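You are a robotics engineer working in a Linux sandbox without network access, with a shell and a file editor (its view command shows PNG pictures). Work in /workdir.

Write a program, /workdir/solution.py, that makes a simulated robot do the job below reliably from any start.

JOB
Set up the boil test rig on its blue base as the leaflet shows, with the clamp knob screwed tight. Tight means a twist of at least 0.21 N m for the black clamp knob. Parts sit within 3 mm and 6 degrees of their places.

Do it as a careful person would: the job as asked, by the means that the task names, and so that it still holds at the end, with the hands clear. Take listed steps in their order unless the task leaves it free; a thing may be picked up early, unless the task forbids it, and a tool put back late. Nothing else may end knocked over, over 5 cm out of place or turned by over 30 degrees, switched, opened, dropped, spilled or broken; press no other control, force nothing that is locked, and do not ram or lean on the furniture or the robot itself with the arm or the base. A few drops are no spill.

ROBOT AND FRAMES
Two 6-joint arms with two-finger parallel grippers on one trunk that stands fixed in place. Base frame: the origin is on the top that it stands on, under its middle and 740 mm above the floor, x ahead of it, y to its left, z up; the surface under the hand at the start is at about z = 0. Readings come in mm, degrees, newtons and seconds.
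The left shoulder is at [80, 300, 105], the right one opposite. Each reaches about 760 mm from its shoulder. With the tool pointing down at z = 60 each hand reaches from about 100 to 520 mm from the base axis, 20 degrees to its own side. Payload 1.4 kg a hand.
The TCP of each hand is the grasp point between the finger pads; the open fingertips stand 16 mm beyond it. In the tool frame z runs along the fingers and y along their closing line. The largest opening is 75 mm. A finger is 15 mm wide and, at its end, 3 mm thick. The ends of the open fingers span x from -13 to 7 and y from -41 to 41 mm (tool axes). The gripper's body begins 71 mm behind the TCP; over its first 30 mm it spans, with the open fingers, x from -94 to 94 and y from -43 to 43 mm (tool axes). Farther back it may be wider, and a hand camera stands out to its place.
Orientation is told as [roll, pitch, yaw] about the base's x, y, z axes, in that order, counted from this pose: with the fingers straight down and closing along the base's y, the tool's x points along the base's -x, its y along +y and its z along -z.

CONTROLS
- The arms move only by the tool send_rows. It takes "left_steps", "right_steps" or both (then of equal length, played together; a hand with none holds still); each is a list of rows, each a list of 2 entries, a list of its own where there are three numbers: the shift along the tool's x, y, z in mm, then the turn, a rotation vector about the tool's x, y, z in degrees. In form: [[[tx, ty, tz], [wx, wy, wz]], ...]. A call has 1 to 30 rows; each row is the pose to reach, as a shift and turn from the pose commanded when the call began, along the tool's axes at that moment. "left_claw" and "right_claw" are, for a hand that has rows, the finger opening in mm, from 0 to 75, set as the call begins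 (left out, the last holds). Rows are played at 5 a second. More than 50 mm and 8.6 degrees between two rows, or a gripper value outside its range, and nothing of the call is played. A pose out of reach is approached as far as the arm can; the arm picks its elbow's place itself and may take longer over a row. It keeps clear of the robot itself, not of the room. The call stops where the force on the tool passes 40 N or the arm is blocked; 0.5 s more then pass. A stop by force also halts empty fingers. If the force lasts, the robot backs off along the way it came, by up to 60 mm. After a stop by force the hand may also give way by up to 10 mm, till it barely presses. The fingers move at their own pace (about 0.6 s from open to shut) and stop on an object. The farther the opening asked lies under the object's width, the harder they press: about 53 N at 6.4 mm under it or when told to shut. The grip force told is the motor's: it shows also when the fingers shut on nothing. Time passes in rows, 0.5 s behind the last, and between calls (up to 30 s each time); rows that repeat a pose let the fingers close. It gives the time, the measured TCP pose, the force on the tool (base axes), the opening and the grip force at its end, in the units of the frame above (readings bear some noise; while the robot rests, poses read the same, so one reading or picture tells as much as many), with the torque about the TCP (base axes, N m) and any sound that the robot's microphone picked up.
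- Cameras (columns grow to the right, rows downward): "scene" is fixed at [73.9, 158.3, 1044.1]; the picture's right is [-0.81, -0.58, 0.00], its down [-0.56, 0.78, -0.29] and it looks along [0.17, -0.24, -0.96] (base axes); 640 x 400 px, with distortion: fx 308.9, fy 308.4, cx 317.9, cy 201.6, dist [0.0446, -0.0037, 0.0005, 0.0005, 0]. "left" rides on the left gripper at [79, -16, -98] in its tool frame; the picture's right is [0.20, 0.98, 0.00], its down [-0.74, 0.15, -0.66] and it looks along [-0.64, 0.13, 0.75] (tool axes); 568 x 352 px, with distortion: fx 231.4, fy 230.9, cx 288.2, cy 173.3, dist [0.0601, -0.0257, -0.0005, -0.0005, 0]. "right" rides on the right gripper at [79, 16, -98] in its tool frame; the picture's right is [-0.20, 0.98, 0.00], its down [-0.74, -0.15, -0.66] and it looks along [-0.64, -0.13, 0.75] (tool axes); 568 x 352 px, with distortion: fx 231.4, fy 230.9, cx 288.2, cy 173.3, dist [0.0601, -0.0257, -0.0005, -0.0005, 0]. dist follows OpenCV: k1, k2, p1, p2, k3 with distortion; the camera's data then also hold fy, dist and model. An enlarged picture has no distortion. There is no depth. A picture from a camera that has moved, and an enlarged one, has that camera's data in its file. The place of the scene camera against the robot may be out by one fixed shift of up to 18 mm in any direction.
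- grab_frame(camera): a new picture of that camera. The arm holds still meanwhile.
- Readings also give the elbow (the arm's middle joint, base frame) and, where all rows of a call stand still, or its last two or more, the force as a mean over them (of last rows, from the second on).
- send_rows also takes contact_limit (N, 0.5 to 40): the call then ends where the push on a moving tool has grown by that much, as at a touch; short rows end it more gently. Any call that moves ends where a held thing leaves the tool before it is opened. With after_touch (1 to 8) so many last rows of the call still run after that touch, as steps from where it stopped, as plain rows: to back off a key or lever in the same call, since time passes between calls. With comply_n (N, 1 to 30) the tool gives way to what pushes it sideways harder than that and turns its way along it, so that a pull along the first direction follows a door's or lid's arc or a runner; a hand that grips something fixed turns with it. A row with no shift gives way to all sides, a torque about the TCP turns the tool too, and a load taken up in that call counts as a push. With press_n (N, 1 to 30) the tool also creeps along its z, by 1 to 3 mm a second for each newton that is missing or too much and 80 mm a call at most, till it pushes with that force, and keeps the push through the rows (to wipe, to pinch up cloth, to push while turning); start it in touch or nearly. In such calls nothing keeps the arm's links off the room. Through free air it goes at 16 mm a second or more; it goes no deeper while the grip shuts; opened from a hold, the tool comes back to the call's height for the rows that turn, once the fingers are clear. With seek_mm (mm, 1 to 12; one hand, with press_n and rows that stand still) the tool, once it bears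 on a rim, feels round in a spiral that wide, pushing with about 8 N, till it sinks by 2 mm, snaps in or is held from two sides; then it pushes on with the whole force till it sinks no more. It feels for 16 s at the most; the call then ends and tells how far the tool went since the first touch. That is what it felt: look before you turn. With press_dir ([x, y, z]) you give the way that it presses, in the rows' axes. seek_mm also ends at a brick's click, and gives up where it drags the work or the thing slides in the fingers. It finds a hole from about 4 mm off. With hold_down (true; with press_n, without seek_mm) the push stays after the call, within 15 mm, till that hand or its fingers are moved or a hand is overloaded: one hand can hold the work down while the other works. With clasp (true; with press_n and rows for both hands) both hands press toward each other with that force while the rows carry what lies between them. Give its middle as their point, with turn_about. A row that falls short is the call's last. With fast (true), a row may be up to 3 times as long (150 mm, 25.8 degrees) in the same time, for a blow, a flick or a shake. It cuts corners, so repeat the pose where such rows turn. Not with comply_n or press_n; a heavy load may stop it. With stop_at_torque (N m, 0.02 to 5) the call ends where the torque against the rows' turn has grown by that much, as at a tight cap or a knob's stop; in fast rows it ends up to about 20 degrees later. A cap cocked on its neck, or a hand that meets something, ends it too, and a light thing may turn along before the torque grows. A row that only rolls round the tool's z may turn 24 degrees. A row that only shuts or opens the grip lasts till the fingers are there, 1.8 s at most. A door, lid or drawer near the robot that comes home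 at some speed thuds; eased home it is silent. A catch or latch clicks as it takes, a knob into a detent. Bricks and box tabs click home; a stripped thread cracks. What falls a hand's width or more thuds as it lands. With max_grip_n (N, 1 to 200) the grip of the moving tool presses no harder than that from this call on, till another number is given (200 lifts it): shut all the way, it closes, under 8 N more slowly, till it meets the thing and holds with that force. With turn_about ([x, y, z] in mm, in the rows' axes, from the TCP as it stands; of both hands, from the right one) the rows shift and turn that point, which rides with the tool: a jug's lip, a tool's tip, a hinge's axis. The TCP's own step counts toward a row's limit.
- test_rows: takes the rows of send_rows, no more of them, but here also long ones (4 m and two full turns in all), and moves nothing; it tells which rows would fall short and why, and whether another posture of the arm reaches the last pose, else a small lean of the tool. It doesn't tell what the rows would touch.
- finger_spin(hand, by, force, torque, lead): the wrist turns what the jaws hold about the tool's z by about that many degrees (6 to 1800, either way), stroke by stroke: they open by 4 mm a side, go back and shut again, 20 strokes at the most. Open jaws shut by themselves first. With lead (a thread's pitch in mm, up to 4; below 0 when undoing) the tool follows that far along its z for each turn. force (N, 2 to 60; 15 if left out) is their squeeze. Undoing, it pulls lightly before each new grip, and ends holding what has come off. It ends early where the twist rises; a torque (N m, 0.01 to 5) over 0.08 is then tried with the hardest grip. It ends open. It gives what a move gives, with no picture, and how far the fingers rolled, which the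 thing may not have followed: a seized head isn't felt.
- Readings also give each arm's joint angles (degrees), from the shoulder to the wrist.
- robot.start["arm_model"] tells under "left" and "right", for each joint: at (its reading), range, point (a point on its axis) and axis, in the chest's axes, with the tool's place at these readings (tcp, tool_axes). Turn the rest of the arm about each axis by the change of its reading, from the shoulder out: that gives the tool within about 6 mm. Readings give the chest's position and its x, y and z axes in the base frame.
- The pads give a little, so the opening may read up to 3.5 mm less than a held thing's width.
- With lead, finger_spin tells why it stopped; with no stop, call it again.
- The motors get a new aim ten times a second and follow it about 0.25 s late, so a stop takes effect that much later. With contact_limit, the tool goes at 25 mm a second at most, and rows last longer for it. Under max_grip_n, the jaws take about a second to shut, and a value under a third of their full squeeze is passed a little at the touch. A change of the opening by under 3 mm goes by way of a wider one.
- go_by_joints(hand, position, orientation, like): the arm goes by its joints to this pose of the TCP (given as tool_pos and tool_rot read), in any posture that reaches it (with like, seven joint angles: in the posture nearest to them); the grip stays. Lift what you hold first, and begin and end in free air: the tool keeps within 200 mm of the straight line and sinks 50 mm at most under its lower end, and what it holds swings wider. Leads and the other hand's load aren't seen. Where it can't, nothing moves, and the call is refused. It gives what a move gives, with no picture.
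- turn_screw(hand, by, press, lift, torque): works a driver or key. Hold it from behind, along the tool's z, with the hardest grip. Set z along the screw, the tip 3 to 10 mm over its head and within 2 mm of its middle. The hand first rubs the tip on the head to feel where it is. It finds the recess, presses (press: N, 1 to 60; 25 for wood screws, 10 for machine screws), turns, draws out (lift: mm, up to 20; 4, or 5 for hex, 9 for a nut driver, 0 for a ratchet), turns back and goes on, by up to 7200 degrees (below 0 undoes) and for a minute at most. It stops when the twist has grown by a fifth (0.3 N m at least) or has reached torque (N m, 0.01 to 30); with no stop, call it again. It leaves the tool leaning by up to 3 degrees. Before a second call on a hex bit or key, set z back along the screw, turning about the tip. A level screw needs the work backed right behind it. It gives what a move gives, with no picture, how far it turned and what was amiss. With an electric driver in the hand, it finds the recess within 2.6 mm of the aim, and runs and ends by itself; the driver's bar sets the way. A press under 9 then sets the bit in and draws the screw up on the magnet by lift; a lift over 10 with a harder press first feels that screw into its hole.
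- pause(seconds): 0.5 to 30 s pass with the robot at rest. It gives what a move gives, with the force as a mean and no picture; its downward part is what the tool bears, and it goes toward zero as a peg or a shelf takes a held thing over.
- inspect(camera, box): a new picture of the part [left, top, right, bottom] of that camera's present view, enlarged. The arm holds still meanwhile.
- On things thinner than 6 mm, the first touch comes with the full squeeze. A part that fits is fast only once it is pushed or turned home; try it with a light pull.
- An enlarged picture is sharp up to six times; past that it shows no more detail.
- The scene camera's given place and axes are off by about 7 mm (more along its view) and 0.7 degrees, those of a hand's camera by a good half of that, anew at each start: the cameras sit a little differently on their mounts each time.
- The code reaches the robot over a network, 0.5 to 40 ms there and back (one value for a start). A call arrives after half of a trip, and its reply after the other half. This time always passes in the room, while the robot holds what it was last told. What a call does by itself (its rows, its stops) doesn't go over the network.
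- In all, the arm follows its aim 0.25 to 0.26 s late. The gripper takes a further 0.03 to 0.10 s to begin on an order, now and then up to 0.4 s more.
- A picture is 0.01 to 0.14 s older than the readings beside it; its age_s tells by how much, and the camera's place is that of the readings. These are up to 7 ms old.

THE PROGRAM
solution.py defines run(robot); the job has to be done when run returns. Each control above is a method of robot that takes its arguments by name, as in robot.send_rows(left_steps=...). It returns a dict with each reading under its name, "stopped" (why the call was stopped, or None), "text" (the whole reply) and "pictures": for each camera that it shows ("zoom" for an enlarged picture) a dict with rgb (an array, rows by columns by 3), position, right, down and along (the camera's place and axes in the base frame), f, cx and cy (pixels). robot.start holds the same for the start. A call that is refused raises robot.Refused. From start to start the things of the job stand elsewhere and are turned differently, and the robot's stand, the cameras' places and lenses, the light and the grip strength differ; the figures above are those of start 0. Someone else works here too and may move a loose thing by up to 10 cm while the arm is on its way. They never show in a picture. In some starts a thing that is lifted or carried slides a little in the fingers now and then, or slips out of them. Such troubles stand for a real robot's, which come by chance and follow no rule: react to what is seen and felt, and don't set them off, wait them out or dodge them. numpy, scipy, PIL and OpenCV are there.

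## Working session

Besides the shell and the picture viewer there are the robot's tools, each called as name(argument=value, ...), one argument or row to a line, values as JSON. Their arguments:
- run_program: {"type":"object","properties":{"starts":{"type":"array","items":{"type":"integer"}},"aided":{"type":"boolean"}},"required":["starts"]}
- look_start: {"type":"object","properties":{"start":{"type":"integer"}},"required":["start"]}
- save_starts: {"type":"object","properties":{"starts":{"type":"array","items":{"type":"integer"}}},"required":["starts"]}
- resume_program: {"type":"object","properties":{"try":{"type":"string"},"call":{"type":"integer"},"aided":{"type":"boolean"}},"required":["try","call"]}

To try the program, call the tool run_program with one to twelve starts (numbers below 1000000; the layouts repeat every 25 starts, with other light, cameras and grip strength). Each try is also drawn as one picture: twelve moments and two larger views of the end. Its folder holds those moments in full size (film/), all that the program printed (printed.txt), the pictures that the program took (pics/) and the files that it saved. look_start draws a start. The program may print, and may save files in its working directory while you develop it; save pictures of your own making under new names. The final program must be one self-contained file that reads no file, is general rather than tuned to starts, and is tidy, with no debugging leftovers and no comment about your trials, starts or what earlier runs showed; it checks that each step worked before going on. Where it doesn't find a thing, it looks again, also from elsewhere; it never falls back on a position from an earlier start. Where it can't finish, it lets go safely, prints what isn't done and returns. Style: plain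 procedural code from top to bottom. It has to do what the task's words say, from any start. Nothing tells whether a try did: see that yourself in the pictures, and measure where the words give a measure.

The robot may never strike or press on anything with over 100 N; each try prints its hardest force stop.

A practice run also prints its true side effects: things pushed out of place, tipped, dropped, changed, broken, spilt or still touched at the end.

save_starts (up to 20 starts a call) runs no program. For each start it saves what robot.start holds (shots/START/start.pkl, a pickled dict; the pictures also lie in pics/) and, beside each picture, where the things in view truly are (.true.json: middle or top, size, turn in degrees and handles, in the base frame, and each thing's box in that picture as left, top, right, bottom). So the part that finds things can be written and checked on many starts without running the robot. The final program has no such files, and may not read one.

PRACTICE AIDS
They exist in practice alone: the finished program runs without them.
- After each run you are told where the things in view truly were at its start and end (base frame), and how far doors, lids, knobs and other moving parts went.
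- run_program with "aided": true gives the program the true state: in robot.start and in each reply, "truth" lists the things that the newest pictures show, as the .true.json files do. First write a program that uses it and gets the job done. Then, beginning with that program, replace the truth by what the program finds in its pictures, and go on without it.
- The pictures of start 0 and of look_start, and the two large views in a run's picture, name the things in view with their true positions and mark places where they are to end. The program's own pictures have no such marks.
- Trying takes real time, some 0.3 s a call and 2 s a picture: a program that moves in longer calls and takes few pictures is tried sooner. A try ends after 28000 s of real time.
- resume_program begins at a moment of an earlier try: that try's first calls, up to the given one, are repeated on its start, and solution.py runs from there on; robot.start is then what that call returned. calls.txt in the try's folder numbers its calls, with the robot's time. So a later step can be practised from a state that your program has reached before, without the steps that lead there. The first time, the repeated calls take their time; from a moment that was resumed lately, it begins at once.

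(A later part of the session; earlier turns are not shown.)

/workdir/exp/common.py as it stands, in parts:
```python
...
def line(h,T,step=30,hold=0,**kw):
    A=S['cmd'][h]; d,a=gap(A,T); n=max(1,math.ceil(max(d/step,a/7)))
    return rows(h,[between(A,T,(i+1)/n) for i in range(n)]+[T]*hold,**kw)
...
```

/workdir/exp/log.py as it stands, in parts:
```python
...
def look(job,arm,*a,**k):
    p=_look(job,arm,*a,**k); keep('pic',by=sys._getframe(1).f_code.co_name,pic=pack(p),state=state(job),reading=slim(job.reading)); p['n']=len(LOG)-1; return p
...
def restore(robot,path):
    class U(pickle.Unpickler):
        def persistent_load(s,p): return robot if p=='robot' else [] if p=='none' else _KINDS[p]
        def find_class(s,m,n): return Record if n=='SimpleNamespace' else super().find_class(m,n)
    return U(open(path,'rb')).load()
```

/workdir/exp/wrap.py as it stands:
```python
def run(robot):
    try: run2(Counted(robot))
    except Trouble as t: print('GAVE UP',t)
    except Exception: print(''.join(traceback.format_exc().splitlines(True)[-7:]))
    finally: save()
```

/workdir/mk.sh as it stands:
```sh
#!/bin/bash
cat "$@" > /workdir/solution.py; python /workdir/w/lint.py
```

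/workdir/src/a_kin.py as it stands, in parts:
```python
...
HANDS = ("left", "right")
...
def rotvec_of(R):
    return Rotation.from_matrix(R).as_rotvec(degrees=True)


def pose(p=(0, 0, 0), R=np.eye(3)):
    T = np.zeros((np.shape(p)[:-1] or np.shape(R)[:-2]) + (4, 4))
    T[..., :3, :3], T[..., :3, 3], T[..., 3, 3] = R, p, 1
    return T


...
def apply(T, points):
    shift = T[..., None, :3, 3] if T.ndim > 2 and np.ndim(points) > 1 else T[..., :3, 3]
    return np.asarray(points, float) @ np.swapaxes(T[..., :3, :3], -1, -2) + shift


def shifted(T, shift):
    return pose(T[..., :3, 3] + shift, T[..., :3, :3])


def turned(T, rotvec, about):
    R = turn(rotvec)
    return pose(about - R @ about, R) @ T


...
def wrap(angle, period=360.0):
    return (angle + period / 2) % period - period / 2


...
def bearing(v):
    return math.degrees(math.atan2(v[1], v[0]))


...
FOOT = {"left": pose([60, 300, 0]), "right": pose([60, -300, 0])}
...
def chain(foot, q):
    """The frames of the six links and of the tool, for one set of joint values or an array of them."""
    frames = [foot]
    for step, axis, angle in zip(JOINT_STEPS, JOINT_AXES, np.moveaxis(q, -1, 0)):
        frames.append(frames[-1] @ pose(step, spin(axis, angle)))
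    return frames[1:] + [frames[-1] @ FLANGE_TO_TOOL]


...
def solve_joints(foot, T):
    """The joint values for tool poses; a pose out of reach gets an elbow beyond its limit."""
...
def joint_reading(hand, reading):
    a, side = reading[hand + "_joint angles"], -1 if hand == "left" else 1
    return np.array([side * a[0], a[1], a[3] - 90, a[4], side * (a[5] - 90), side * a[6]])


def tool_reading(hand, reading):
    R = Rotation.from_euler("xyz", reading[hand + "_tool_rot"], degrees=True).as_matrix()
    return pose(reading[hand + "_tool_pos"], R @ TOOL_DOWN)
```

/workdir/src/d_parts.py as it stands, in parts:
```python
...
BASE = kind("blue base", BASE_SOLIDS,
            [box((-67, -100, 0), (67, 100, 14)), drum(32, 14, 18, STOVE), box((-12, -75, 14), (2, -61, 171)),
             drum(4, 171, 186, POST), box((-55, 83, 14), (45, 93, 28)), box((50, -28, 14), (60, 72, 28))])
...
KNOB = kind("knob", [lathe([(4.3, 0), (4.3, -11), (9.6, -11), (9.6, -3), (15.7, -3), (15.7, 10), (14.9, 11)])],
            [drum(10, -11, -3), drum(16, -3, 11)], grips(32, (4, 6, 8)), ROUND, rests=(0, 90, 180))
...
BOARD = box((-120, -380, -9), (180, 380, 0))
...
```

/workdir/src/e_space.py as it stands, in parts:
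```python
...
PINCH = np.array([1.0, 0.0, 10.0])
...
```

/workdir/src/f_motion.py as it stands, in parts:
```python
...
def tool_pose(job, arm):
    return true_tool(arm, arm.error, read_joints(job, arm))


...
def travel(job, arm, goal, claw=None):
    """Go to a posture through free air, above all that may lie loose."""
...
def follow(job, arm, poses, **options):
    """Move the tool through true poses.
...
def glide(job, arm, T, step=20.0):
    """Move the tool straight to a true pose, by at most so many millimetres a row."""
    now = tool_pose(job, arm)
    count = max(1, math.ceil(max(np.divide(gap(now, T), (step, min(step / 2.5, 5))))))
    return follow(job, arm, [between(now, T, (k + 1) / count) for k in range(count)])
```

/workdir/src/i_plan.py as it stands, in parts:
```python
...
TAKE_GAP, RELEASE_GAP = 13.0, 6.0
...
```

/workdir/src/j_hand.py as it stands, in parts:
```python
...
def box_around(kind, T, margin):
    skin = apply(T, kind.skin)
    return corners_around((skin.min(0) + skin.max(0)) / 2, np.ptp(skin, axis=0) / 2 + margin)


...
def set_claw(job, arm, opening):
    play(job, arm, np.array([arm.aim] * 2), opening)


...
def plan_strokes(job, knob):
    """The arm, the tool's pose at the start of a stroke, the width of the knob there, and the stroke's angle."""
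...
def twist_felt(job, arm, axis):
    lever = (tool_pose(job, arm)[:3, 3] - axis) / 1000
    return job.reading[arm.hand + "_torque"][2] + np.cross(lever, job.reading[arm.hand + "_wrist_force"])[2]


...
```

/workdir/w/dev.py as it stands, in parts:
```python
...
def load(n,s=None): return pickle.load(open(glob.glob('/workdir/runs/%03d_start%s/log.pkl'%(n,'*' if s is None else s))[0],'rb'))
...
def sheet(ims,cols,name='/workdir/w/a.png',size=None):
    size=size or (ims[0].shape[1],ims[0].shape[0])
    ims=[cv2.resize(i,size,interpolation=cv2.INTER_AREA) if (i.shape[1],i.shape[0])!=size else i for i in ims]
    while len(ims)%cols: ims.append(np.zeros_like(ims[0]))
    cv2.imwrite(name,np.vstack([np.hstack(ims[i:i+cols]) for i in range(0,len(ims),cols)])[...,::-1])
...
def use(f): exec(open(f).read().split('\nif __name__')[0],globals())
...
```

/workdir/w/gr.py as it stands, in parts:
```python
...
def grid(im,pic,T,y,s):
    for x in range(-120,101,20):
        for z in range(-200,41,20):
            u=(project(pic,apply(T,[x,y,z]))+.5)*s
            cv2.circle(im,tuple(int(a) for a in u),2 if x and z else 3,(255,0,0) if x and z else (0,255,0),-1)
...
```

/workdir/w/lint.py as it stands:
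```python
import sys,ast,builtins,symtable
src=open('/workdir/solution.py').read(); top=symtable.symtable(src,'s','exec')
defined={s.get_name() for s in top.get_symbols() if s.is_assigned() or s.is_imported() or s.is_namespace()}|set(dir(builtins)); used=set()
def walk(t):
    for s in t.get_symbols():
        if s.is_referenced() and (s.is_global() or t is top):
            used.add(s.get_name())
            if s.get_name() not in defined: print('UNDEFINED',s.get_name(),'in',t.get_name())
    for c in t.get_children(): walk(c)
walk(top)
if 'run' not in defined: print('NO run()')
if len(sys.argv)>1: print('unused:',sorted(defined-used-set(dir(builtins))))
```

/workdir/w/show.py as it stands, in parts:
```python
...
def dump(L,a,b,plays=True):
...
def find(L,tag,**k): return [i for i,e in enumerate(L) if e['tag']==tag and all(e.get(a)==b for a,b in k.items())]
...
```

View /workdir/w/a.png

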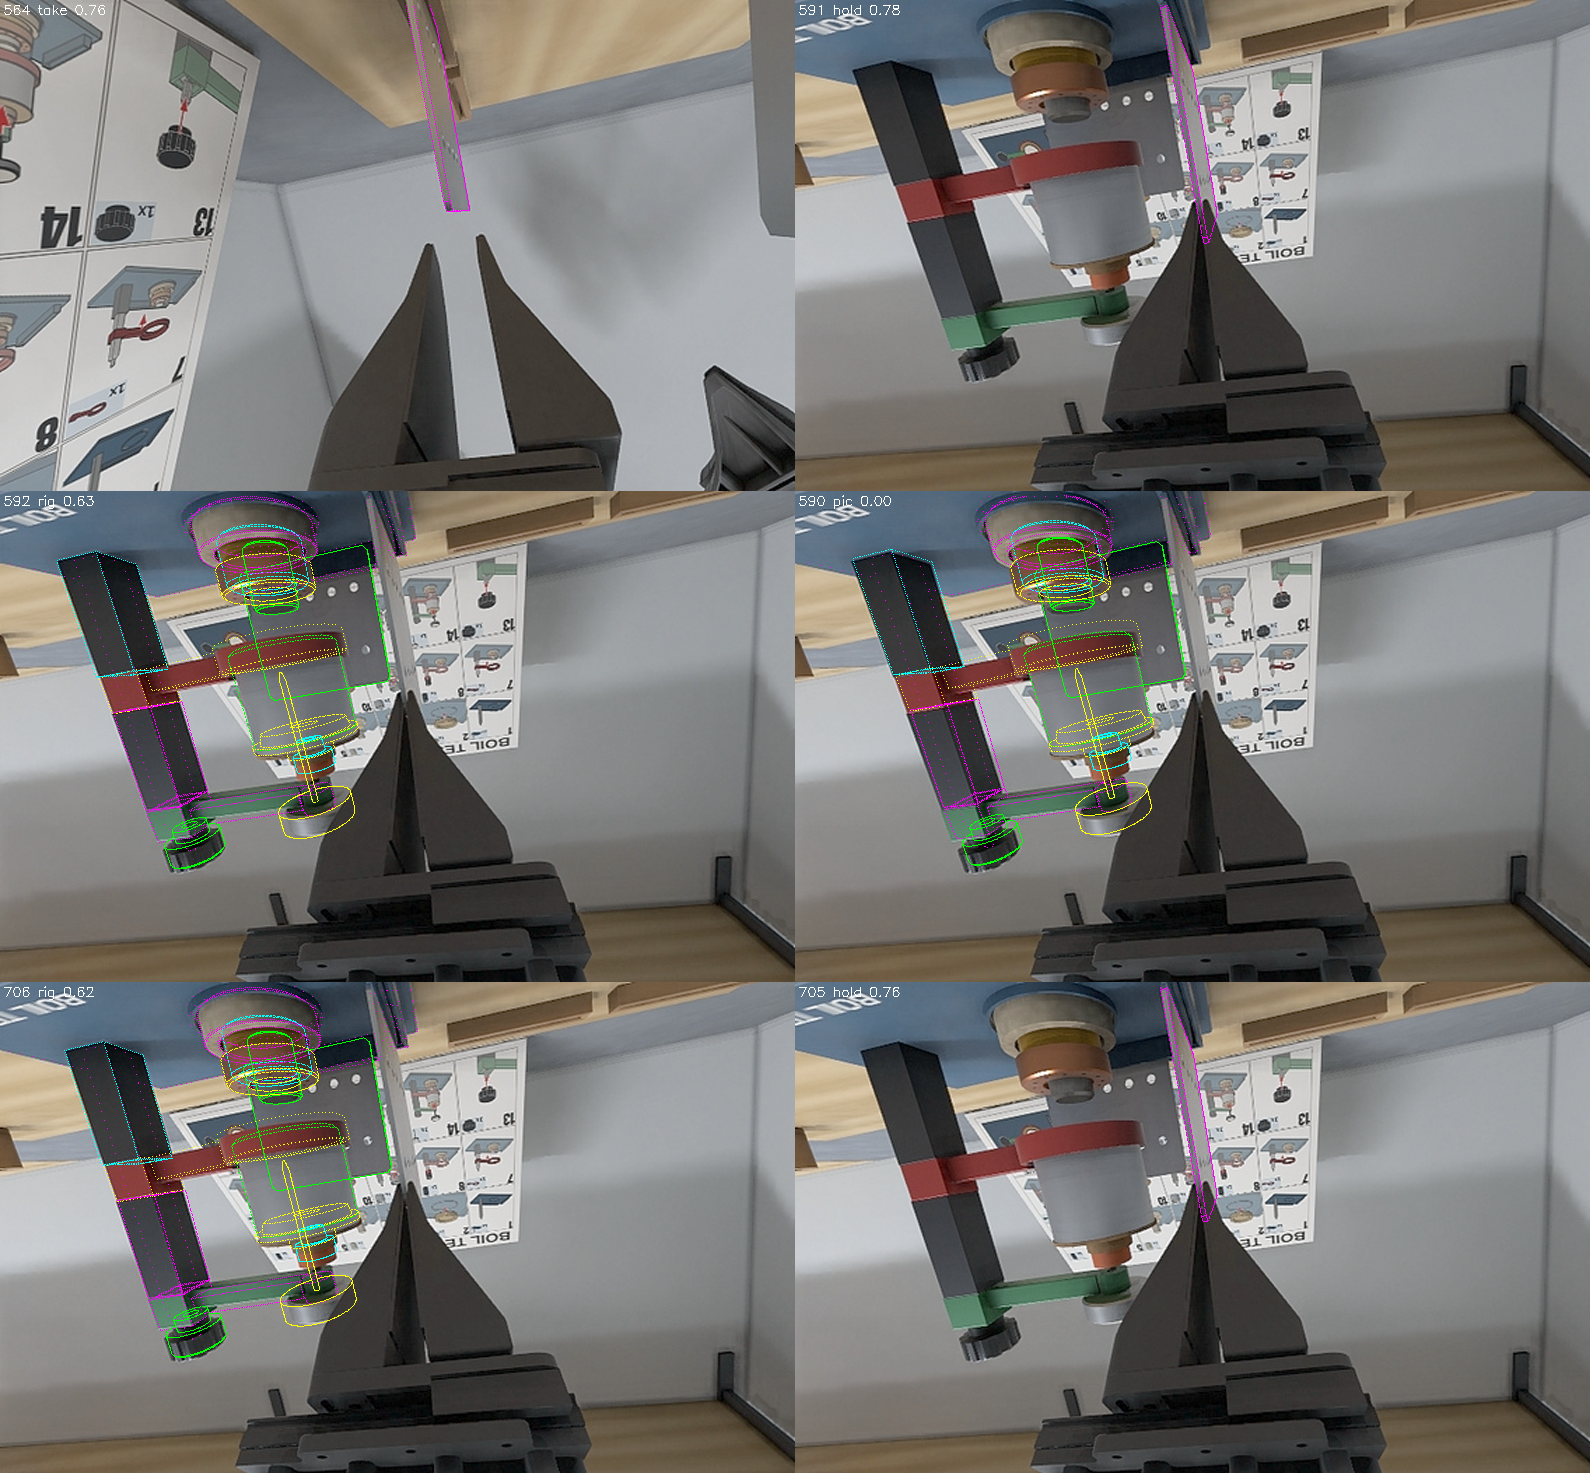

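View /workdir/runs/027_start5/film.png

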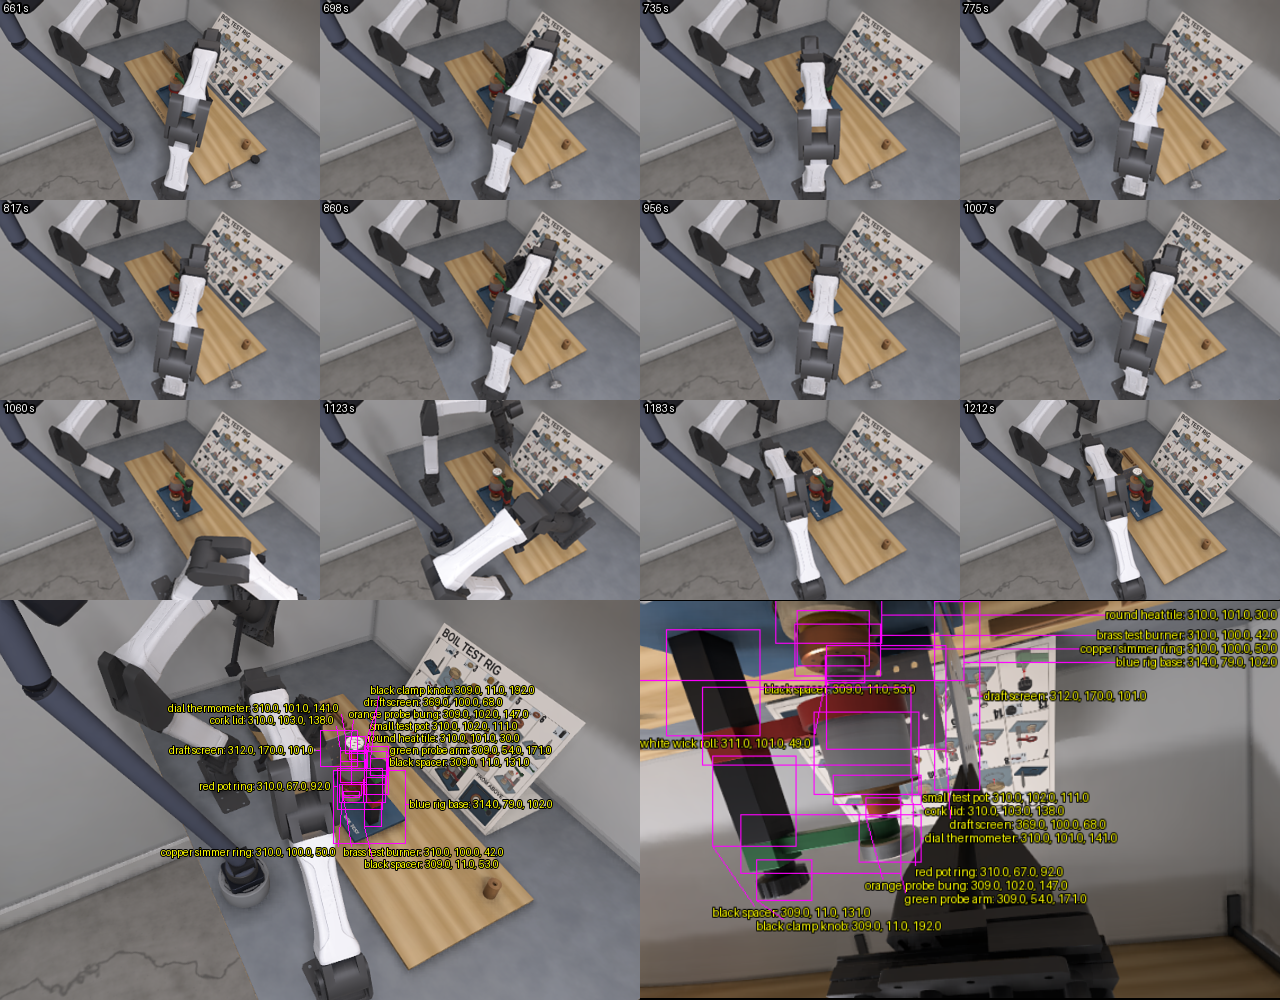

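```bash
cd /workdir && cat > exp/e17.py <<'E'
def run2(robot):
    job=restore(robot,CK); job.reading=robot.start; job.stopped=None
    for a in job.arms.values(): a.barred=[]
    knob=job.mounted[-1]; plan=plan_strokes(job,knob); arm,start,axis=plan.arm,plan.tool,knob.pose[:3,3].copy()
    glide(job,arm,shifted(tool_pose(job,arm),20*Z))
    travel(job, arm, solve_joints(arm.foot, shifted(start, 25 * Z)), plan.width + TAKE_GAP)
    glide(job,arm,shifted(start,10*Z)); glide(job,arm,start); glide(job,arm,start)
    for stroke in range(4):
        if stroke: set_claw(job,arm,0)
        out=[]; look(job,arm,box_around(KNOB,knob.pose,10))
        for a in range(5,106,5):
            done=follow(job,arm,[turned(start,-Z*a,axis)]*2); felt=twist_felt(job,arm,axis)
            heard=[x for x in job.reading['text'].split('\n') if x.startswith('heard')]
            out.append('%.0f:%.2f%s'%(wrap(bearing(start[:3,1])-bearing(tool_pose(job,arm)[:3,1])),felt,heard or ''))
            if not done or felt>1.8: break
        print(' '.join(out)); look(job,arm,box_around(KNOB,knob.pose,10))
        set_claw(job,arm,plan.width+TAKE_GAP)
        if a<105: break
        follow(job, arm, [turned(start, -Z * b, axis) for b in np.linspace(a, 0, 15)[1:]]); glide(job,arm,start)
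    glide(job,arm,shifted(tool_pose(job,arm),25*Z))
CK='/workdir/runs/027_start5/ck_12_872.pkl'
E
./mk.sh src/[a-j]_*.py exp/log.py exp/wrap.py exp/e17.py
```

```text
(no output)
```

resume_program(
  try="027_start5",
  call=872,
)

```text
start 5: the program ran to its end; ended at 1054 s after 3 calls; force stops 0; side effects: none; picture: runs/028_start5/film.png
truly, at the start (base frame, mm): round heat tile middle [350.0, 331.0, 16.0], turned 80.0 degrees; brass test burner middle [145.0, 291.0, 11.0], turned 88.0 degrees; white wick roll middle [294.0, 216.0, 24.0], turned -25.0 degrees; copper simmer ring middle [436.0, 90.0, 15.0], turned -110.0 degrees; black spacer middle [195.0, -199.0, 39.0], turned 1.0 degrees; black spacer middle [294.0, -132.0, 39.0], turned -131.0 degrees; red pot ring middle [110.0, 118.0, 10.0], turned -62.0 degrees; small test pot middle [265.0, 490.0, 25.0], turned 175.0 degrees; cork lid middle [510.0, 370.0, 14.0], turned -56.0 degrees; orange probe bung middle [73.0, -153.0, 9.0], turned 37.0 degrees; green probe arm middle [126.0, -45.0, 10.0], turned -42.0 degrees; dial thermometer middle [300.0, -318.0, 21.0], turned -21.0 degrees; draft screen middle [425.0, 255.0, 54.0], turned -90.0 degrees; draft screen middle [425.0, 380.0, 54.0], turned -90.0 degrees; black clamp knob middle [419.0, -311.0, 11.0], turned 154.0 degrees; boil test rig board middle [344.0, 80.0, 25.0], turned -90.0 degrees
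truly, at the end (base frame, mm): round heat tile middle [307.0, 105.0, 30.0], turned 77.0 degrees; brass test burner middle [308.0, 104.0, 42.0], turned -98.0 degrees; copper simmer ring middle [307.0, 104.0, 50.0], turned -113.0 degrees; black spacer middle [302.0, 14.0, 131.0], turned -3.0 degrees; red pot ring middle [305.0, 70.0, 92.0], turned -93.0 degrees; small test pot middle [307.0, 106.0, 111.0], turned -3.0 degrees; cork lid middle [308.0, 106.0, 138.0], turned -134.0 degrees; orange probe bung middle [307.0, 106.0, 147.0], turned 94.0 degrees; green probe arm middle [304.0, 58.0, 171.0], turned -93.0 degrees; dial thermometer middle [300.0, -318.0, 21.0], turned -21.0 degrees; draft screen middle [424.0, 255.0, 54.0], turned -90.0 degrees; draft screen middle [424.0, 380.0, 54.0], turned -90.0 degrees; black clamp knob middle [302.0, 15.0, 192.0], turned 79.0 degrees; blue rig base middle [311.0, 82.0, 102.0], turned -93.0 degrees; boil test rig board middle [344.0, 80.0, 25.0], turned -90.0 degrees; boil test rig leaflet middle [612.0, 78.0, 133.0], turned -90.0 degrees
  STOP 1054.3 ['travel', 'run2', 'run'] None
GAVE UP the left arm did not get through
```

```bash
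cd /workdir/w && python - <<'E'
exec(open('show.py').read())
L=load(28,5)
for e in L:
    if e['tag']=='play': print(e['by'],e['hand'],len(e['aims']),np.round(e['aims'][0]),np.round(e['aims'][-1]),'\n',e['text'][:900],'\n')
E
tail -5 ../runs/027_start5/calls.txt | cut -c1-200; sed -n '868,876p' ../runs/027_start5/calls.txt | cut -c1-200; tail -4 ../runs/028_start5/calls.txt | cut -c1-200;  sed -n '604,612p' ../runs/027_start5/calls.txt | cut -c1-100
```

```text
['follow', 'glide', 'run2', 'run'] left 1 [ 28. -33.   5.  71.  -1.   1.] [ 28. -33.   5.  71.  -1.   1.] 
 time: 1050.0
left_tool_pos: [255.2, 399.6, 293.2]
left_tool_rot: [1.6, -47.3, 26.2]
left_wrist_force: [-0.7, 0.6, -1.2]
left_torque: [0.0, -0.04, -0.01]
left_grip_width: 9.2
left_grip_force: 0.1
left_joint angles: [-25.4, -32.5, 0.0, 96.6, 68.6, 92.2, 0.6]
left_elbow: [-48.8, 252.0, 325.5]
right_tool_pos: [307.2, 24.7, 263.8]
right_tool_rot: [-7.1, -61.5, 89.2]
right_wrist_force: [-0.5, -0.4, -0.1]
right_torque: [0.06, -0.04, -0.01]
right_grip_width: 45.4
right_grip_force: 0.2
right_joint angles: [41.8, -5.4, 0.0, 96.5, 33.8, 56.0, -25.1]
right_elbow: [55.4, -301.8, 368.1]
left joints allow a turn about the tool's z of: [130.0, -130.0]
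chest position: [0.0, -0.0, 104.9]
chest axes: [[1.0, 0.0, 0.0], [0.0, 1.0, 0.0], [0.0, 0.0, 1.0]] 

['travel', 'run2', 'run', '<module>'] left 14 [ 21. -30.   6.  69.  -4.  -3.] [-61.   9. -14.  68. -38. -51.] 
 time: 1054.3
left_tool_pos: [338.9, 62.9, 235.1]
left_tool_rot: [0.4, -41.7, 2.0]
left_wrist_force: [-1.4, 0.6, -2.3]
left_mean force: [-0.97, 1.45, -1.06]
left_torque: [0.02, 0.07, -0.06]
left_grip_width: 45.0
left_grip_force: 0.1
left_joint angles: [50.2, 4.6, 0.0, 79.3, 67.7, 122.0, 44.0]
left_elbow: [86.0, 267.1, 369.7]
right_tool_pos: [307.3, 24.6, 263.9]
right_tool_rot: [-7.1, -61.5, 89.2]
right_wrist_force: [0.1, 0.5, -0.5]
right_mean force: [-0.59, -0.2, -0.69]
right_torque: [0.01, -0.01, 0.0]
right_grip_width: 45.4
right_grip_force: 0.0
right_joint angles: [41.8, -5.4, 0.0, 96.5, 33.8, 56.0, -25.0]
right_elbow: [55.4, -301.8, 368.1]
chest position: [0.0, -0.0, 104.9]
chest axes: [[1.0, 0.0, 0.0], [0.0, 1.0, 0.0], [0.0, 0.0, 1.0]] 

1058 1208.1 s send_rows
1059 1208.8 s send_rows
1060 1209.6 s send_rows
1061 1210.5 s send_rows
1062 1211.8 s send_rows
868 1043.6 s send_rows
869 1044.7 s send_rows
870 1045.8 s send_rows
871 1046.9 s send_rows
872 1048.1 s send_rows
873 1052.7 s send_rows
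874 1052.7 s inspect
875 1052.8 s inspect
876 1060.2 s send_rows
872 1048.1 s send_rows
873 1050.0 s send_rows
874 1053.2 s send_rows
875 1054.3 s pause
604 662.2 s send_rows
605 663.1 s send_rows
606 663.2 s inspect
607 663.2 s inspect
608 661.9 s send_rows
609 665.4 s send_rows
610 665.4 s inspect
611 665.5 s inspect
612 668.9 s send_rows
```

View /workdir/runs/028_start5/film.png

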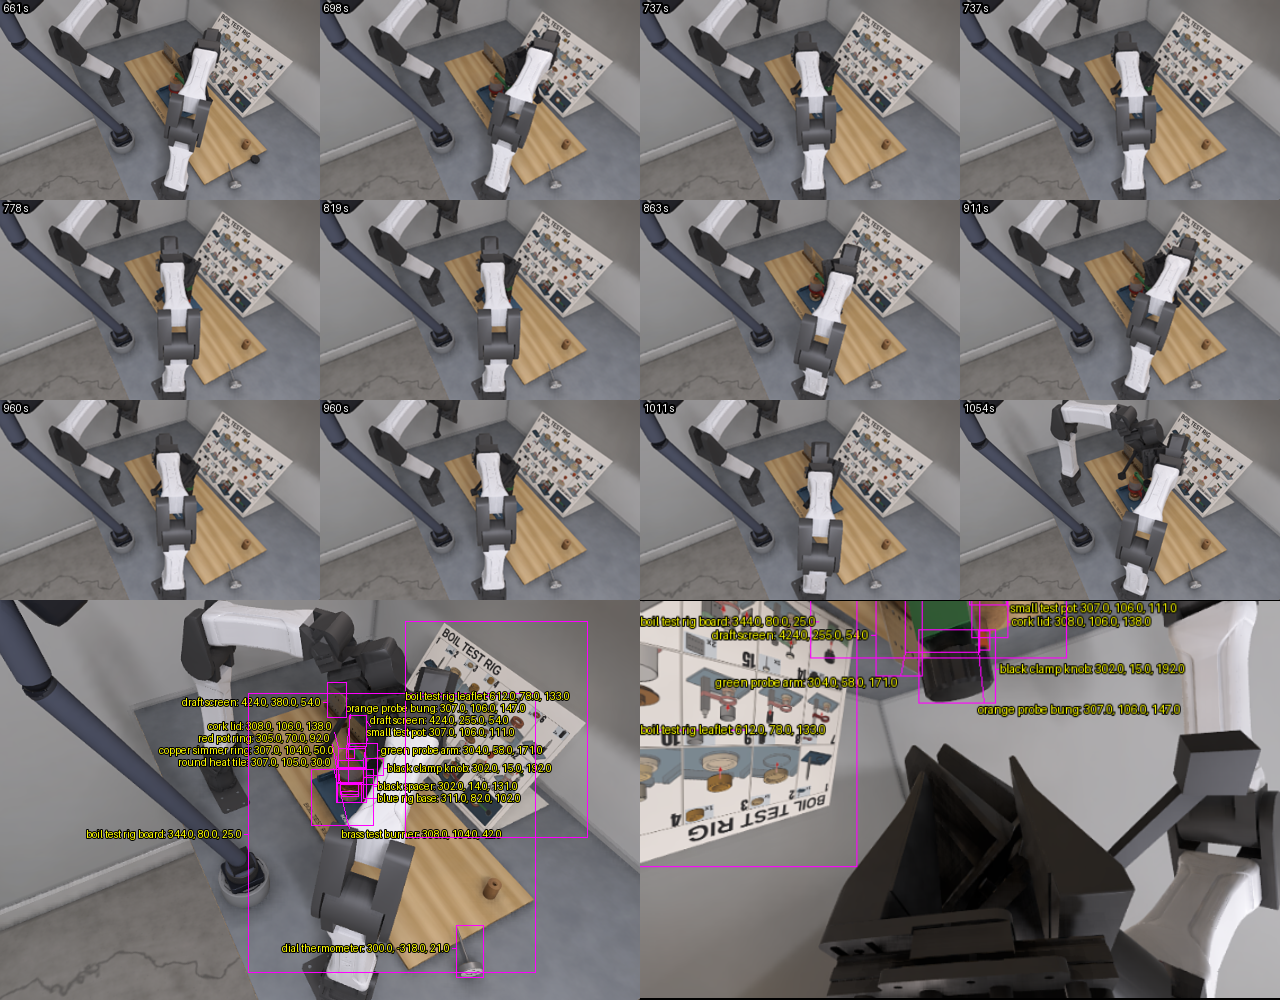

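```bash
cd /workdir && cat > exp/e17.py <<'E'
def run2(robot):
    job=restore(robot,CK); job.reading=robot.start; job.stopped=None
    for a in job.arms.values(): a.barred=[]
    knob=job.mounted[-1]; arm=job.arms['right']; shift=np.array([-7.,4,0])
    start=shifted(pickle.load(open('/workdir/w/knobtool.pkl','rb')),shift); axis=knob.pose[:3,3]+shift
    glide(job,arm,shifted(start,25*Z),10.0)
    glide(job,arm,shifted(start,10*Z)); glide(job,arm,start); glide(job,arm,start)
    for stroke in range(3):
        if stroke: set_claw(job,arm,0)
        out=[]; look(job,arm)
        for a in range(5,106 if stroke<2 else 6,5):
            done=follow(job,arm,[turned(start,-Z*a,axis)]*2); felt=twist_felt(job,arm,axis)
            heard=[x for x in job.reading['text'].split('\n') if x.startswith('heard')]
            out.append('%.0f:%.2f%s'%(wrap(bearing(start[:3,1])-bearing(tool_pose(job,arm)[:3,1])),felt,heard or ''))
            if not done or felt>1.8 or (stroke and a>=60): break
        print(' '.join(out)); look(job,arm)
        set_claw(job,arm,45)
        if stroke: break
        follow(job, arm, [turned(start, -Z * b, axis) for b in np.linspace(a, 0, 15)[1:]]); glide(job,arm,start)
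    glide(job,arm,shifted(tool_pose(job,arm),25*Z))
CK='/workdir/runs/027_start5/ck_12_872.pkl'
E
cd w && python - <<'E'
exec(open('show.py').read())
L=load(27,5)
i=find(L,'knob')[-1]
for e in L[i:i+4]:
    if e['tag']=='play': print(e['by'],apply(e['tool'],PINCH)); T=e['tool']
pickle.dump(L[i+1]['tool'],open('knobtool.pkl','wb'))
E
cd ..; ./mk.sh src/[a-j]_*.py exp/log.py exp/wrap.py exp/e17.py
```

```text
['follow', 'glide', 'tighten', 'mount'] [309.32  -0.04 189.36]
['set_claw', 'tighten', 'mount', 'run2'] [315.9    1.2  188.22]
['follow', 'turn_once', 'tighten', 'mount'] [314.48   2.06 189.25]
```

resume_program(
  try="027_start5",
  call=872,
)

```text
start 5: the program ran to its end; ended at 1099 s after 46 calls; force stops 1, the hardest at 40 N; side effects: none; picture: runs/029_start5/film.png
truly, at the start (base frame, mm): round heat tile middle [350.0, 331.0, 16.0], turned 80.0 degrees; brass test burner middle [145.0, 291.0, 11.0], turned 88.0 degrees; white wick roll middle [294.0, 216.0, 24.0], turned -25.0 degrees; copper simmer ring middle [436.0, 90.0, 15.0], turned -110.0 degrees; black spacer middle [195.0, -199.0, 39.0], turned 1.0 degrees; black spacer middle [294.0, -132.0, 39.0], turned -131.0 degrees; red pot ring middle [110.0, 118.0, 10.0], turned -62.0 degrees; small test pot middle [265.0, 490.0, 25.0], turned 175.0 degrees; cork lid middle [510.0, 370.0, 14.0], turned -56.0 degrees; orange probe bung middle [73.0, -153.0, 9.0], turned 37.0 degrees; green probe arm middle [126.0, -45.0, 10.0], turned -42.0 degrees; dial thermometer middle [300.0, -318.0, 21.0], turned -21.0 degrees; draft screen middle [425.0, 255.0, 54.0], turned -90.0 degrees; draft screen middle [425.0, 380.0, 54.0], turned -90.0 degrees; black clamp knob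 middle [419.0, -311.0, 11.0], turned 154.0 degrees; boil test rig board middle [344.0, 80.0, 25.0], turned -90.0 degrees
truly, at the end (base frame, mm): round heat tile middle [311.0, 114.0, 30.0], turned 78.0 degrees; brass test burner middle [311.0, 113.0, 42.0], turned -98.0 degrees; white wick roll middle [311.0, 114.0, 49.0], turned -45.0 degrees; copper simmer ring middle [311.0, 113.0, 50.0], turned -113.0 degrees; black spacer middle [306.0, 24.0, 131.0], turned -3.0 degrees; black spacer middle [306.0, 24.0, 53.0], turned 177.0 degrees; red pot ring middle [309.0, 80.0, 92.0], turned -93.0 degrees; small test pot middle [311.0, 115.0, 111.0], turned -3.0 degrees; cork lid middle [311.0, 115.0, 138.0], turned -134.0 degrees; orange probe bung middle [311.0, 115.0, 147.0], turned 95.0 degrees; green probe arm middle [308.0, 67.0, 171.0], turned -93.0 degrees; dial thermometer middle [300.0, -318.0, 21.0], turned -21.0 degrees; draft screen middle [426.0, 259.0, 54.0], turned -90.0 degrees; draft screen middle [426.0, 384.0, 54.0], turned -90.0 degrees; black clamp knob middle [306.0, 24.0, 192.0], turned 58.0 degrees; blue rig base middle [314.0, 92.0, 102.0], turned -93.0 degrees
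5:0.07 10:0.04 15:0.04 20:0.08 25:0.01 30:0.04 35:0.03 40:0.01 45:-0.05 50:0.02 55:0.07 60:0.03 65:0.02 70:0.05 75:0.01 80:0.06 85:0.10 90:0.03 95:0.04 100:0.05 105:0.08
  STOP 1096.6 ['follow', 'run2', 'run'] None
4:0.60 10:0.61 15:0.76 20:0.78 26:0.89 30:0.86 37:0.39 40:0.56 45:0.84 49:-0.03
```

```bash
cd /workdir
cd w && python - <<'E'
exec(open('show.py').read())
import matplotlib; matplotlib.use('Agg'); import matplotlib.pyplot as plt
D=[]
for run,s in ((24,0),(24,1),(24,5),(27,5)):
    L=load(run,s); last={}
    for e in L:
        if e['tag']=='play':
            h=e['hand']; q=joint_reading(h,e['reading']); a=e['aims'][-1]
            if h in last and e['by'][1]=='glide' and e['by'][2] in('take','seat'): D.append((last[h][0],last[h][1],a,q,len(e['aims']),run*100+s+(h=='left')*50))
            last[h]=(a,q)
a0,q0,a1,q1=[np.array([d[k] for d in D]) for k in range(4)]; n=np.array([d[4] for d in D]); who=np.unique([d[5] for d in D],return_inverse=True)[1]
fig,ax=plt.subplots(2,3,figsize=(15,8))
for j,x in enumerate(ax.ravel()):
    x.scatter((a1-q0)[:,j],(a1-q1)[:,j],s=7,c=who,cmap='tab10'); r=[1,1.5,2.5,3,2.5,2.5][j]; x.set_xlim(-r,r); x.set_ylim(-r/2,r/2); x.grid(); x.set_title(str(j))
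plt.tight_layout(); plt.savefig('a.png',dpi=80); print(len(D))
E
```

```text
Traceback (most recent call last):
  File "<stdin>", line 2, in <module>
ModuleNotFoundError: No module named 'matplotlib'
```

View /workdir/w/a.png

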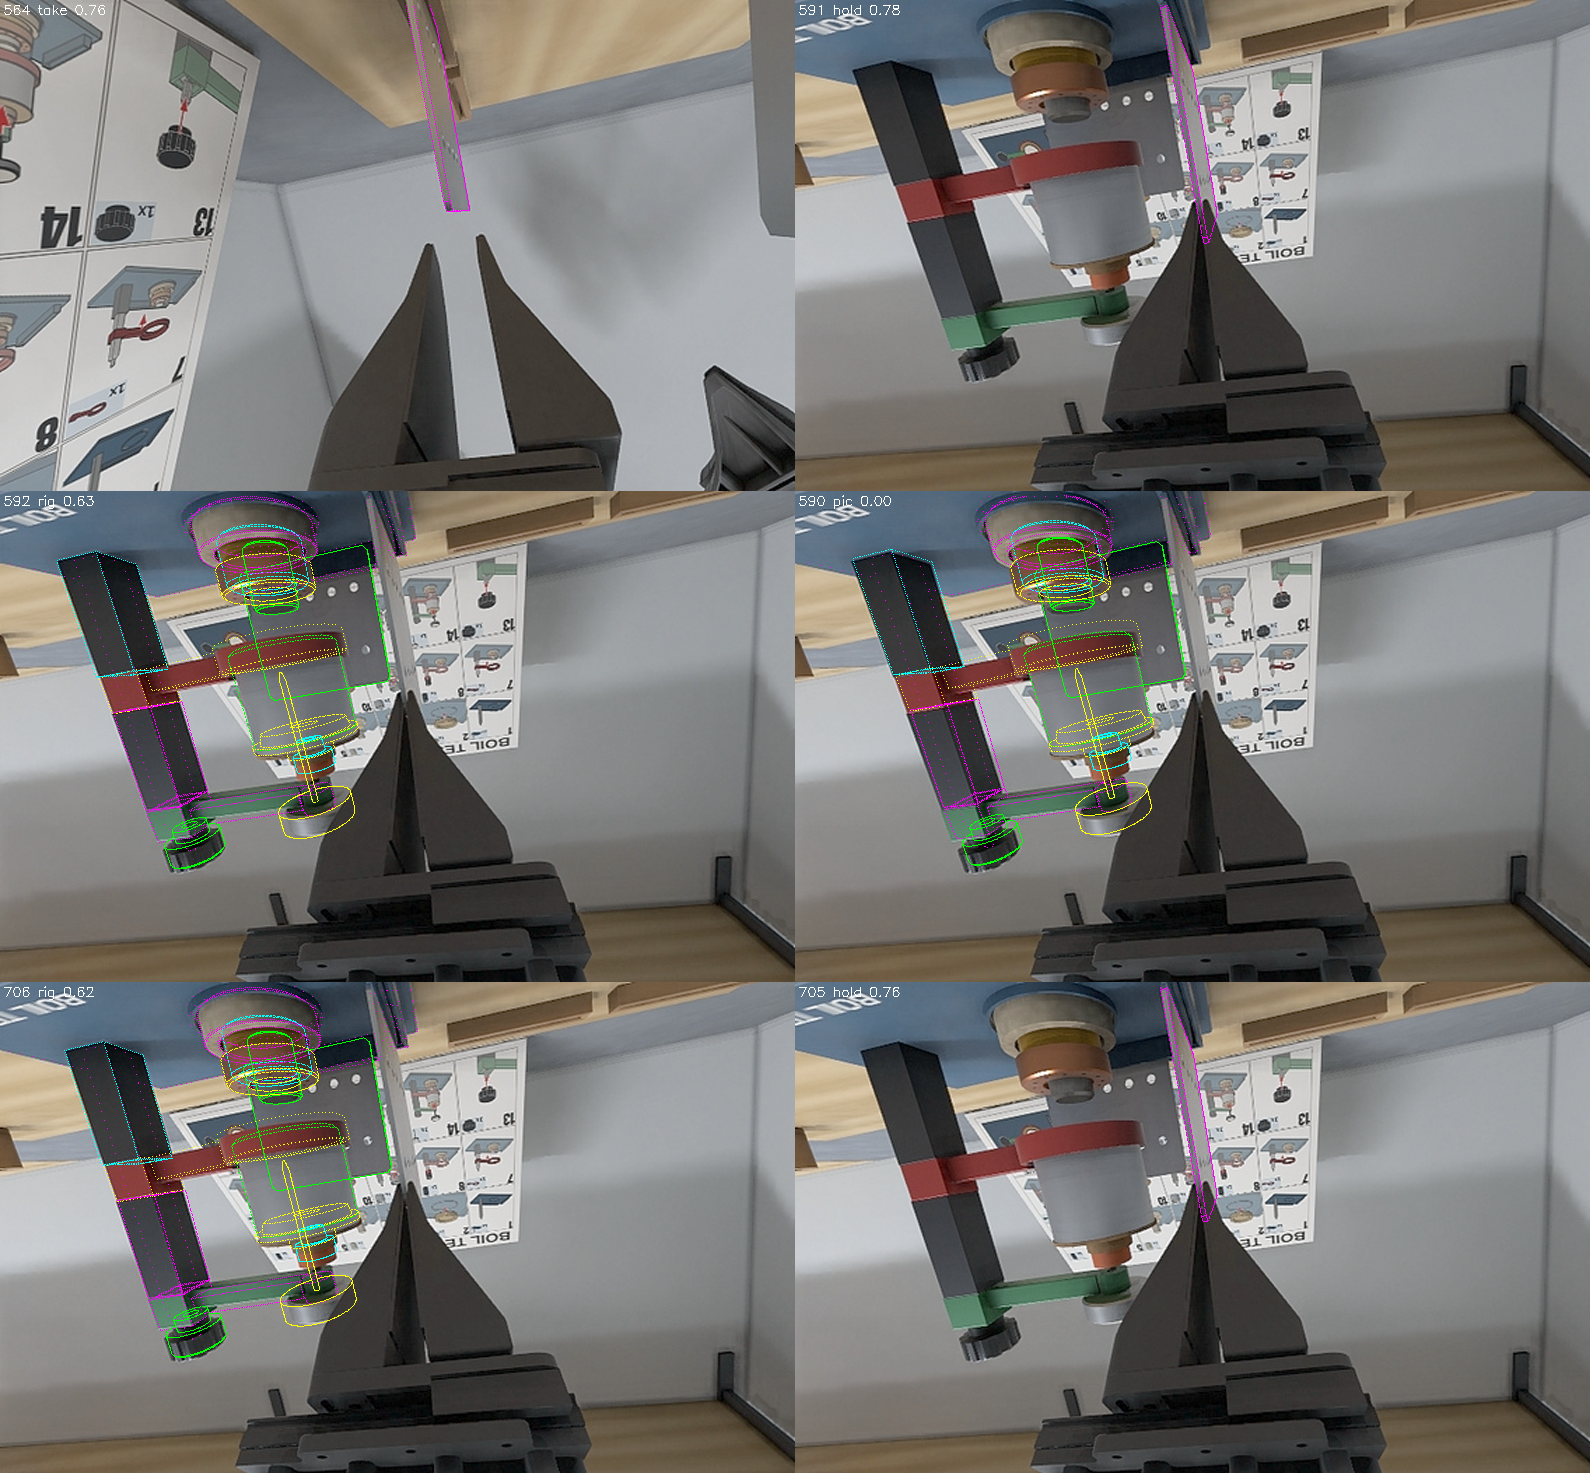

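```bash
cd /workdir/w && cat > plot.py <<'E'
def scatter(panels,cols=3,size=(420,260)):
    ims=[]; pal=[(228,26,28),(55,126,184),(77,175,74),(152,78,163),(255,127,0),(166,86,40),(247,129,191),(90,90,90),(0,200,200)]
    for title,x,y,c,xl,yl in panels:
        im=np.full((size[1],size[0],3),255,np.uint8); fx=lambda v:int((v-xl[0])/(xl[1]-xl[0])*size[0]); fy=lambda v:int((yl[1]-v)/(yl[1]-yl[0])*size[1])
        for t in np.linspace(0,1,5)[1:-1]:
            vx,vy=xl[0]+t*(xl[1]-xl[0]),yl[0]+t*(yl[1]-yl[0]); cv2.line(im,(fx(vx),0),(fx(vx),size[1]),(210,)*3); cv2.line(im,(0,fy(vy)),(size[0],fy(vy)),(210,)*3)
            cv2.putText(im,'%.2g'%vx,(fx(vx)+2,size[1]-4),0,.35,(0,0,0)); cv2.putText(im,'%.2g'%vy,(2,fy(vy)-2),0,.35,(0,0,0))
        for a,b,k in zip(x,y,c): cv2.circle(im,(fx(a),fy(b)),1,pal[int(k)%9],-1)
        cv2.putText(im,title,(30,14),0,.45,(0,0,0)); cv2.rectangle(im,(0,0),(size[0]-1,size[1]-1),(0,0,0)); ims.append(im)
    sheet(ims,cols)
E
cat > v30.py <<'E'
exec(open('show.py').read()); exec(open('plot.py').read())
D=[]
for run,s in ((24,0),(24,1),(24,5),(27,5)):
    L=load(run,s); last={}
    for e in L:
        if e['tag']=='play':
            h=e['hand']; q=joint_reading(h,e['reading']); a=e['aims'][-1]
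            if h in last and e['by'][1]=='glide' and e['by'][2] in('take','seat'): D.append((last[h][0],last[h][1],a,q,len(e['aims']),run*100+s+(h=='left')*50))
            last[h]=(a,q)
a0,q0,a1,q1=[np.array([d[k] for d in D]) for k in range(4)]; n=np.array([d[4] for d in D]); who=np.unique([d[5] for d in D],return_inverse=True)[1]
scatter([(str(j),(a1-q0)[:,j],(a1-q1)[:,j],who,(-r,r),(-r/2,r/2)) for j,r in enumerate([1,1.5,2.5,3,2.5,2.5])]); print(len(D))
E
python v30.py
```

```text
52
```

View /workdir/w/a.png

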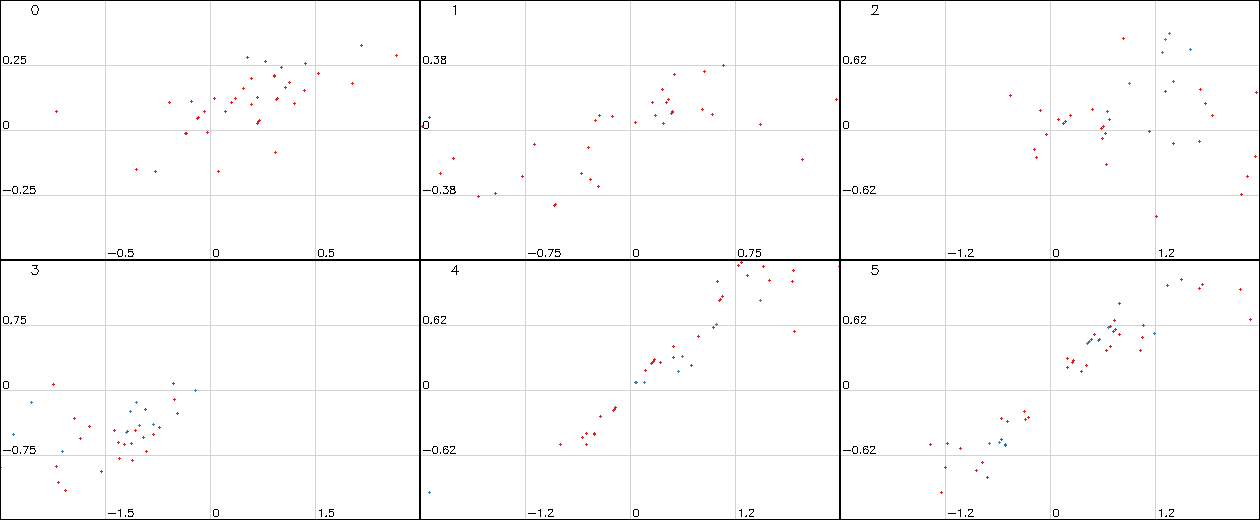

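```bash
cd /workdir/w && sed -i "s/e\['by'\]\[1\]=='glide' and e\['by'\]\[2\] in('take','seat')/'glide' in e['by'] and ('take' in e['by'] or 'seat' in e['by']) and 'lower' not in e['by']/" v30.py && python v30.py
```

```text
388
```

View /workdir/w/a.png

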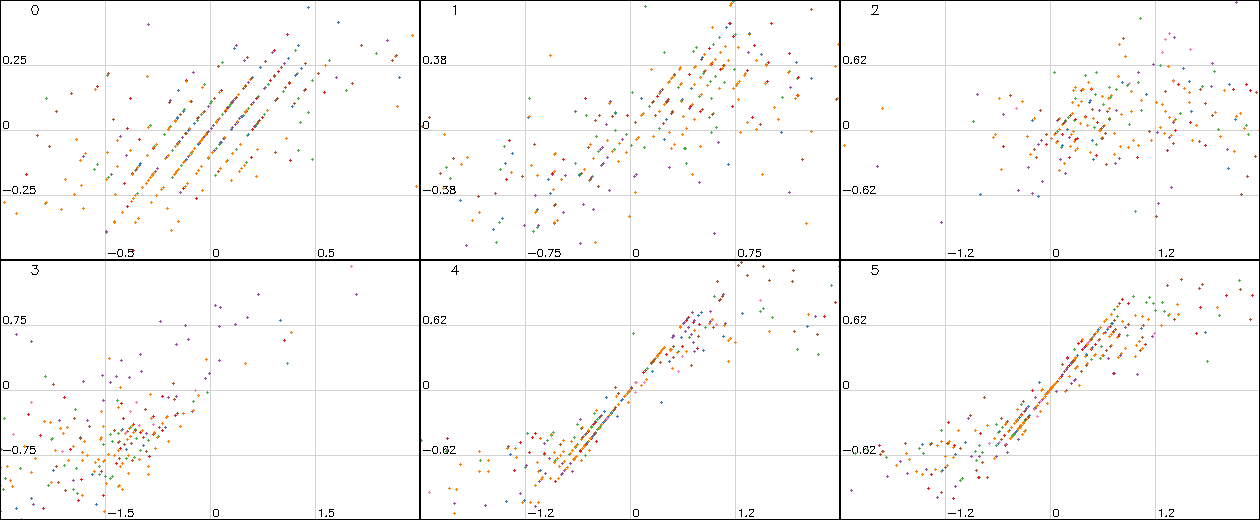

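```bash
cd /workdir/w && python - <<'E'
exec(open('show.py').read())
for run,s in ((24,0),(24,5),(27,5)):
    L=load(run,s)
    for h in HANDS:
        R=[e['reading'] for e in L if e['tag']=='play']; mv=np.array([e['hand']==h for e in L if e['tag']=='play'])
        q=np.array([joint_reading(h,r) for r in R]); F=chain(FOOT[h],q)[-1]; T=np.array([tool_reading(h,r) for r in R])
        d=T[:,:3,3]-F[:,:3,3]; w=rotvec_of(T[:,:3,:3]@np.swapaxes(F[:,:3,:3],1,2))
        rest=np.flatnonzero(~mv[1:]&~mv[:-1])[2:]
        sd=lambda x:(np.median(np.abs(x),0)*1.48).round(2) ; rms=lambda x:np.sqrt((np.clip(x,-2,2)**2).mean(0)).round(2)
        print(run,s,h,'moving n',mv.sum(),'mean',d[mv].mean(0),w[mv].mean(0),'sd',d[mv].std(0),w[mv].std(0),'| step sd',np.diff(d[mv],axis=0).std(0)/1.41)
        print('     rest: fk',rms(F[rest+1,:3,3]-F[rest,:3,3])/1.41,'tool',rms(T[rest+1,:3,3]-T[rest,:3,3])/1.41,'q',rms(q[rest+1]-q[rest])/1.41,'rot',rms(rotvec_of(T[rest+1,:3,:3]@np.swapaxes(T[rest,:3,:3],1,2)))/1.41)
E
```

```text
24 0 left moving n 176 mean [-0.02 -0.01  0.03] [-0.01  0.   -0.01] sd [0.21 0.2  0.28] [0.05 0.05 0.06] | step sd [0.2  0.19 0.27]
     rest: fk [0.11 0.16 0.21] tool [0.09 0.12 0.1 ] q [0.04 0.03 0.03 0.03 0.01 0.03] rot [0.02 0.04 0.05]
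24 0 right moving n 27 mean [-0.01  0.08  0.05] [-0.    0.01  0.01] sd [0.21 0.16 0.24] [0.04 0.05 0.05] | step sd [0.21 0.16 0.29]
     rest: fk [0.07 0.06 0.08] tool [0.04 0.04 0.05] q [0.01 0.01 0.01 0.01 0.01 0.01] rot [0.01 0.01 0.02]
24 5 left moving n 275 mean [-0.01 -0.01  0.05] [-0.  0. -0.] sd [0.23 0.21 0.26] [0.05 0.05 0.05] | step sd [0.23 0.2  0.24]
     rest: fk [0.04 0.04 0.11] tool [0.04 0.04 0.05] q [0.   0.   0.01 0.01 0.01 0.01] rot [0.01 0.01 0.02]
24 5 right moving n 91 mean [ 0.01 -0.01 -0.01] [-0.  0. -0.] sd [0.21 0.21 0.24] [0.04 0.05 0.05] | step sd [0.19 0.22 0.24]
     rest: fk [0.06 0.07 0.09] tool [0.04 0.05 0.03] q [0.02 0.01 0.01 0.01 0.01 0.01] rot [0.01 0.01 0.02]
27 5 left moving n 28 mean [0.   0.07 0.03] [0.01 0.01 0.01] sd [0.25 0.19 0.23] [0.04 0.04 0.05] | step sd [0.27 0.2  0.23]
     rest: fk [0.04 0.03 0.03] tool [0.02 0.03 0.02] q [0.   0.   0.   0.01 0.01 0.01] rot [0.01 0.01 0.01]
27 5 right moving n 323 mean [-0.    0.01  0.09] [ 0.01 -0.01 -0.  ] sd [0.24 0.18 0.31] [0.05 0.05 0.05] | step sd [0.23 0.18 0.32]
     rest: fk [0.06 0.04 0.06] tool [0.03 0.04 0.04] q [0.   0.01 0.   0.01 0.01 0.01] rot [0.   0.01 0.  ]
```

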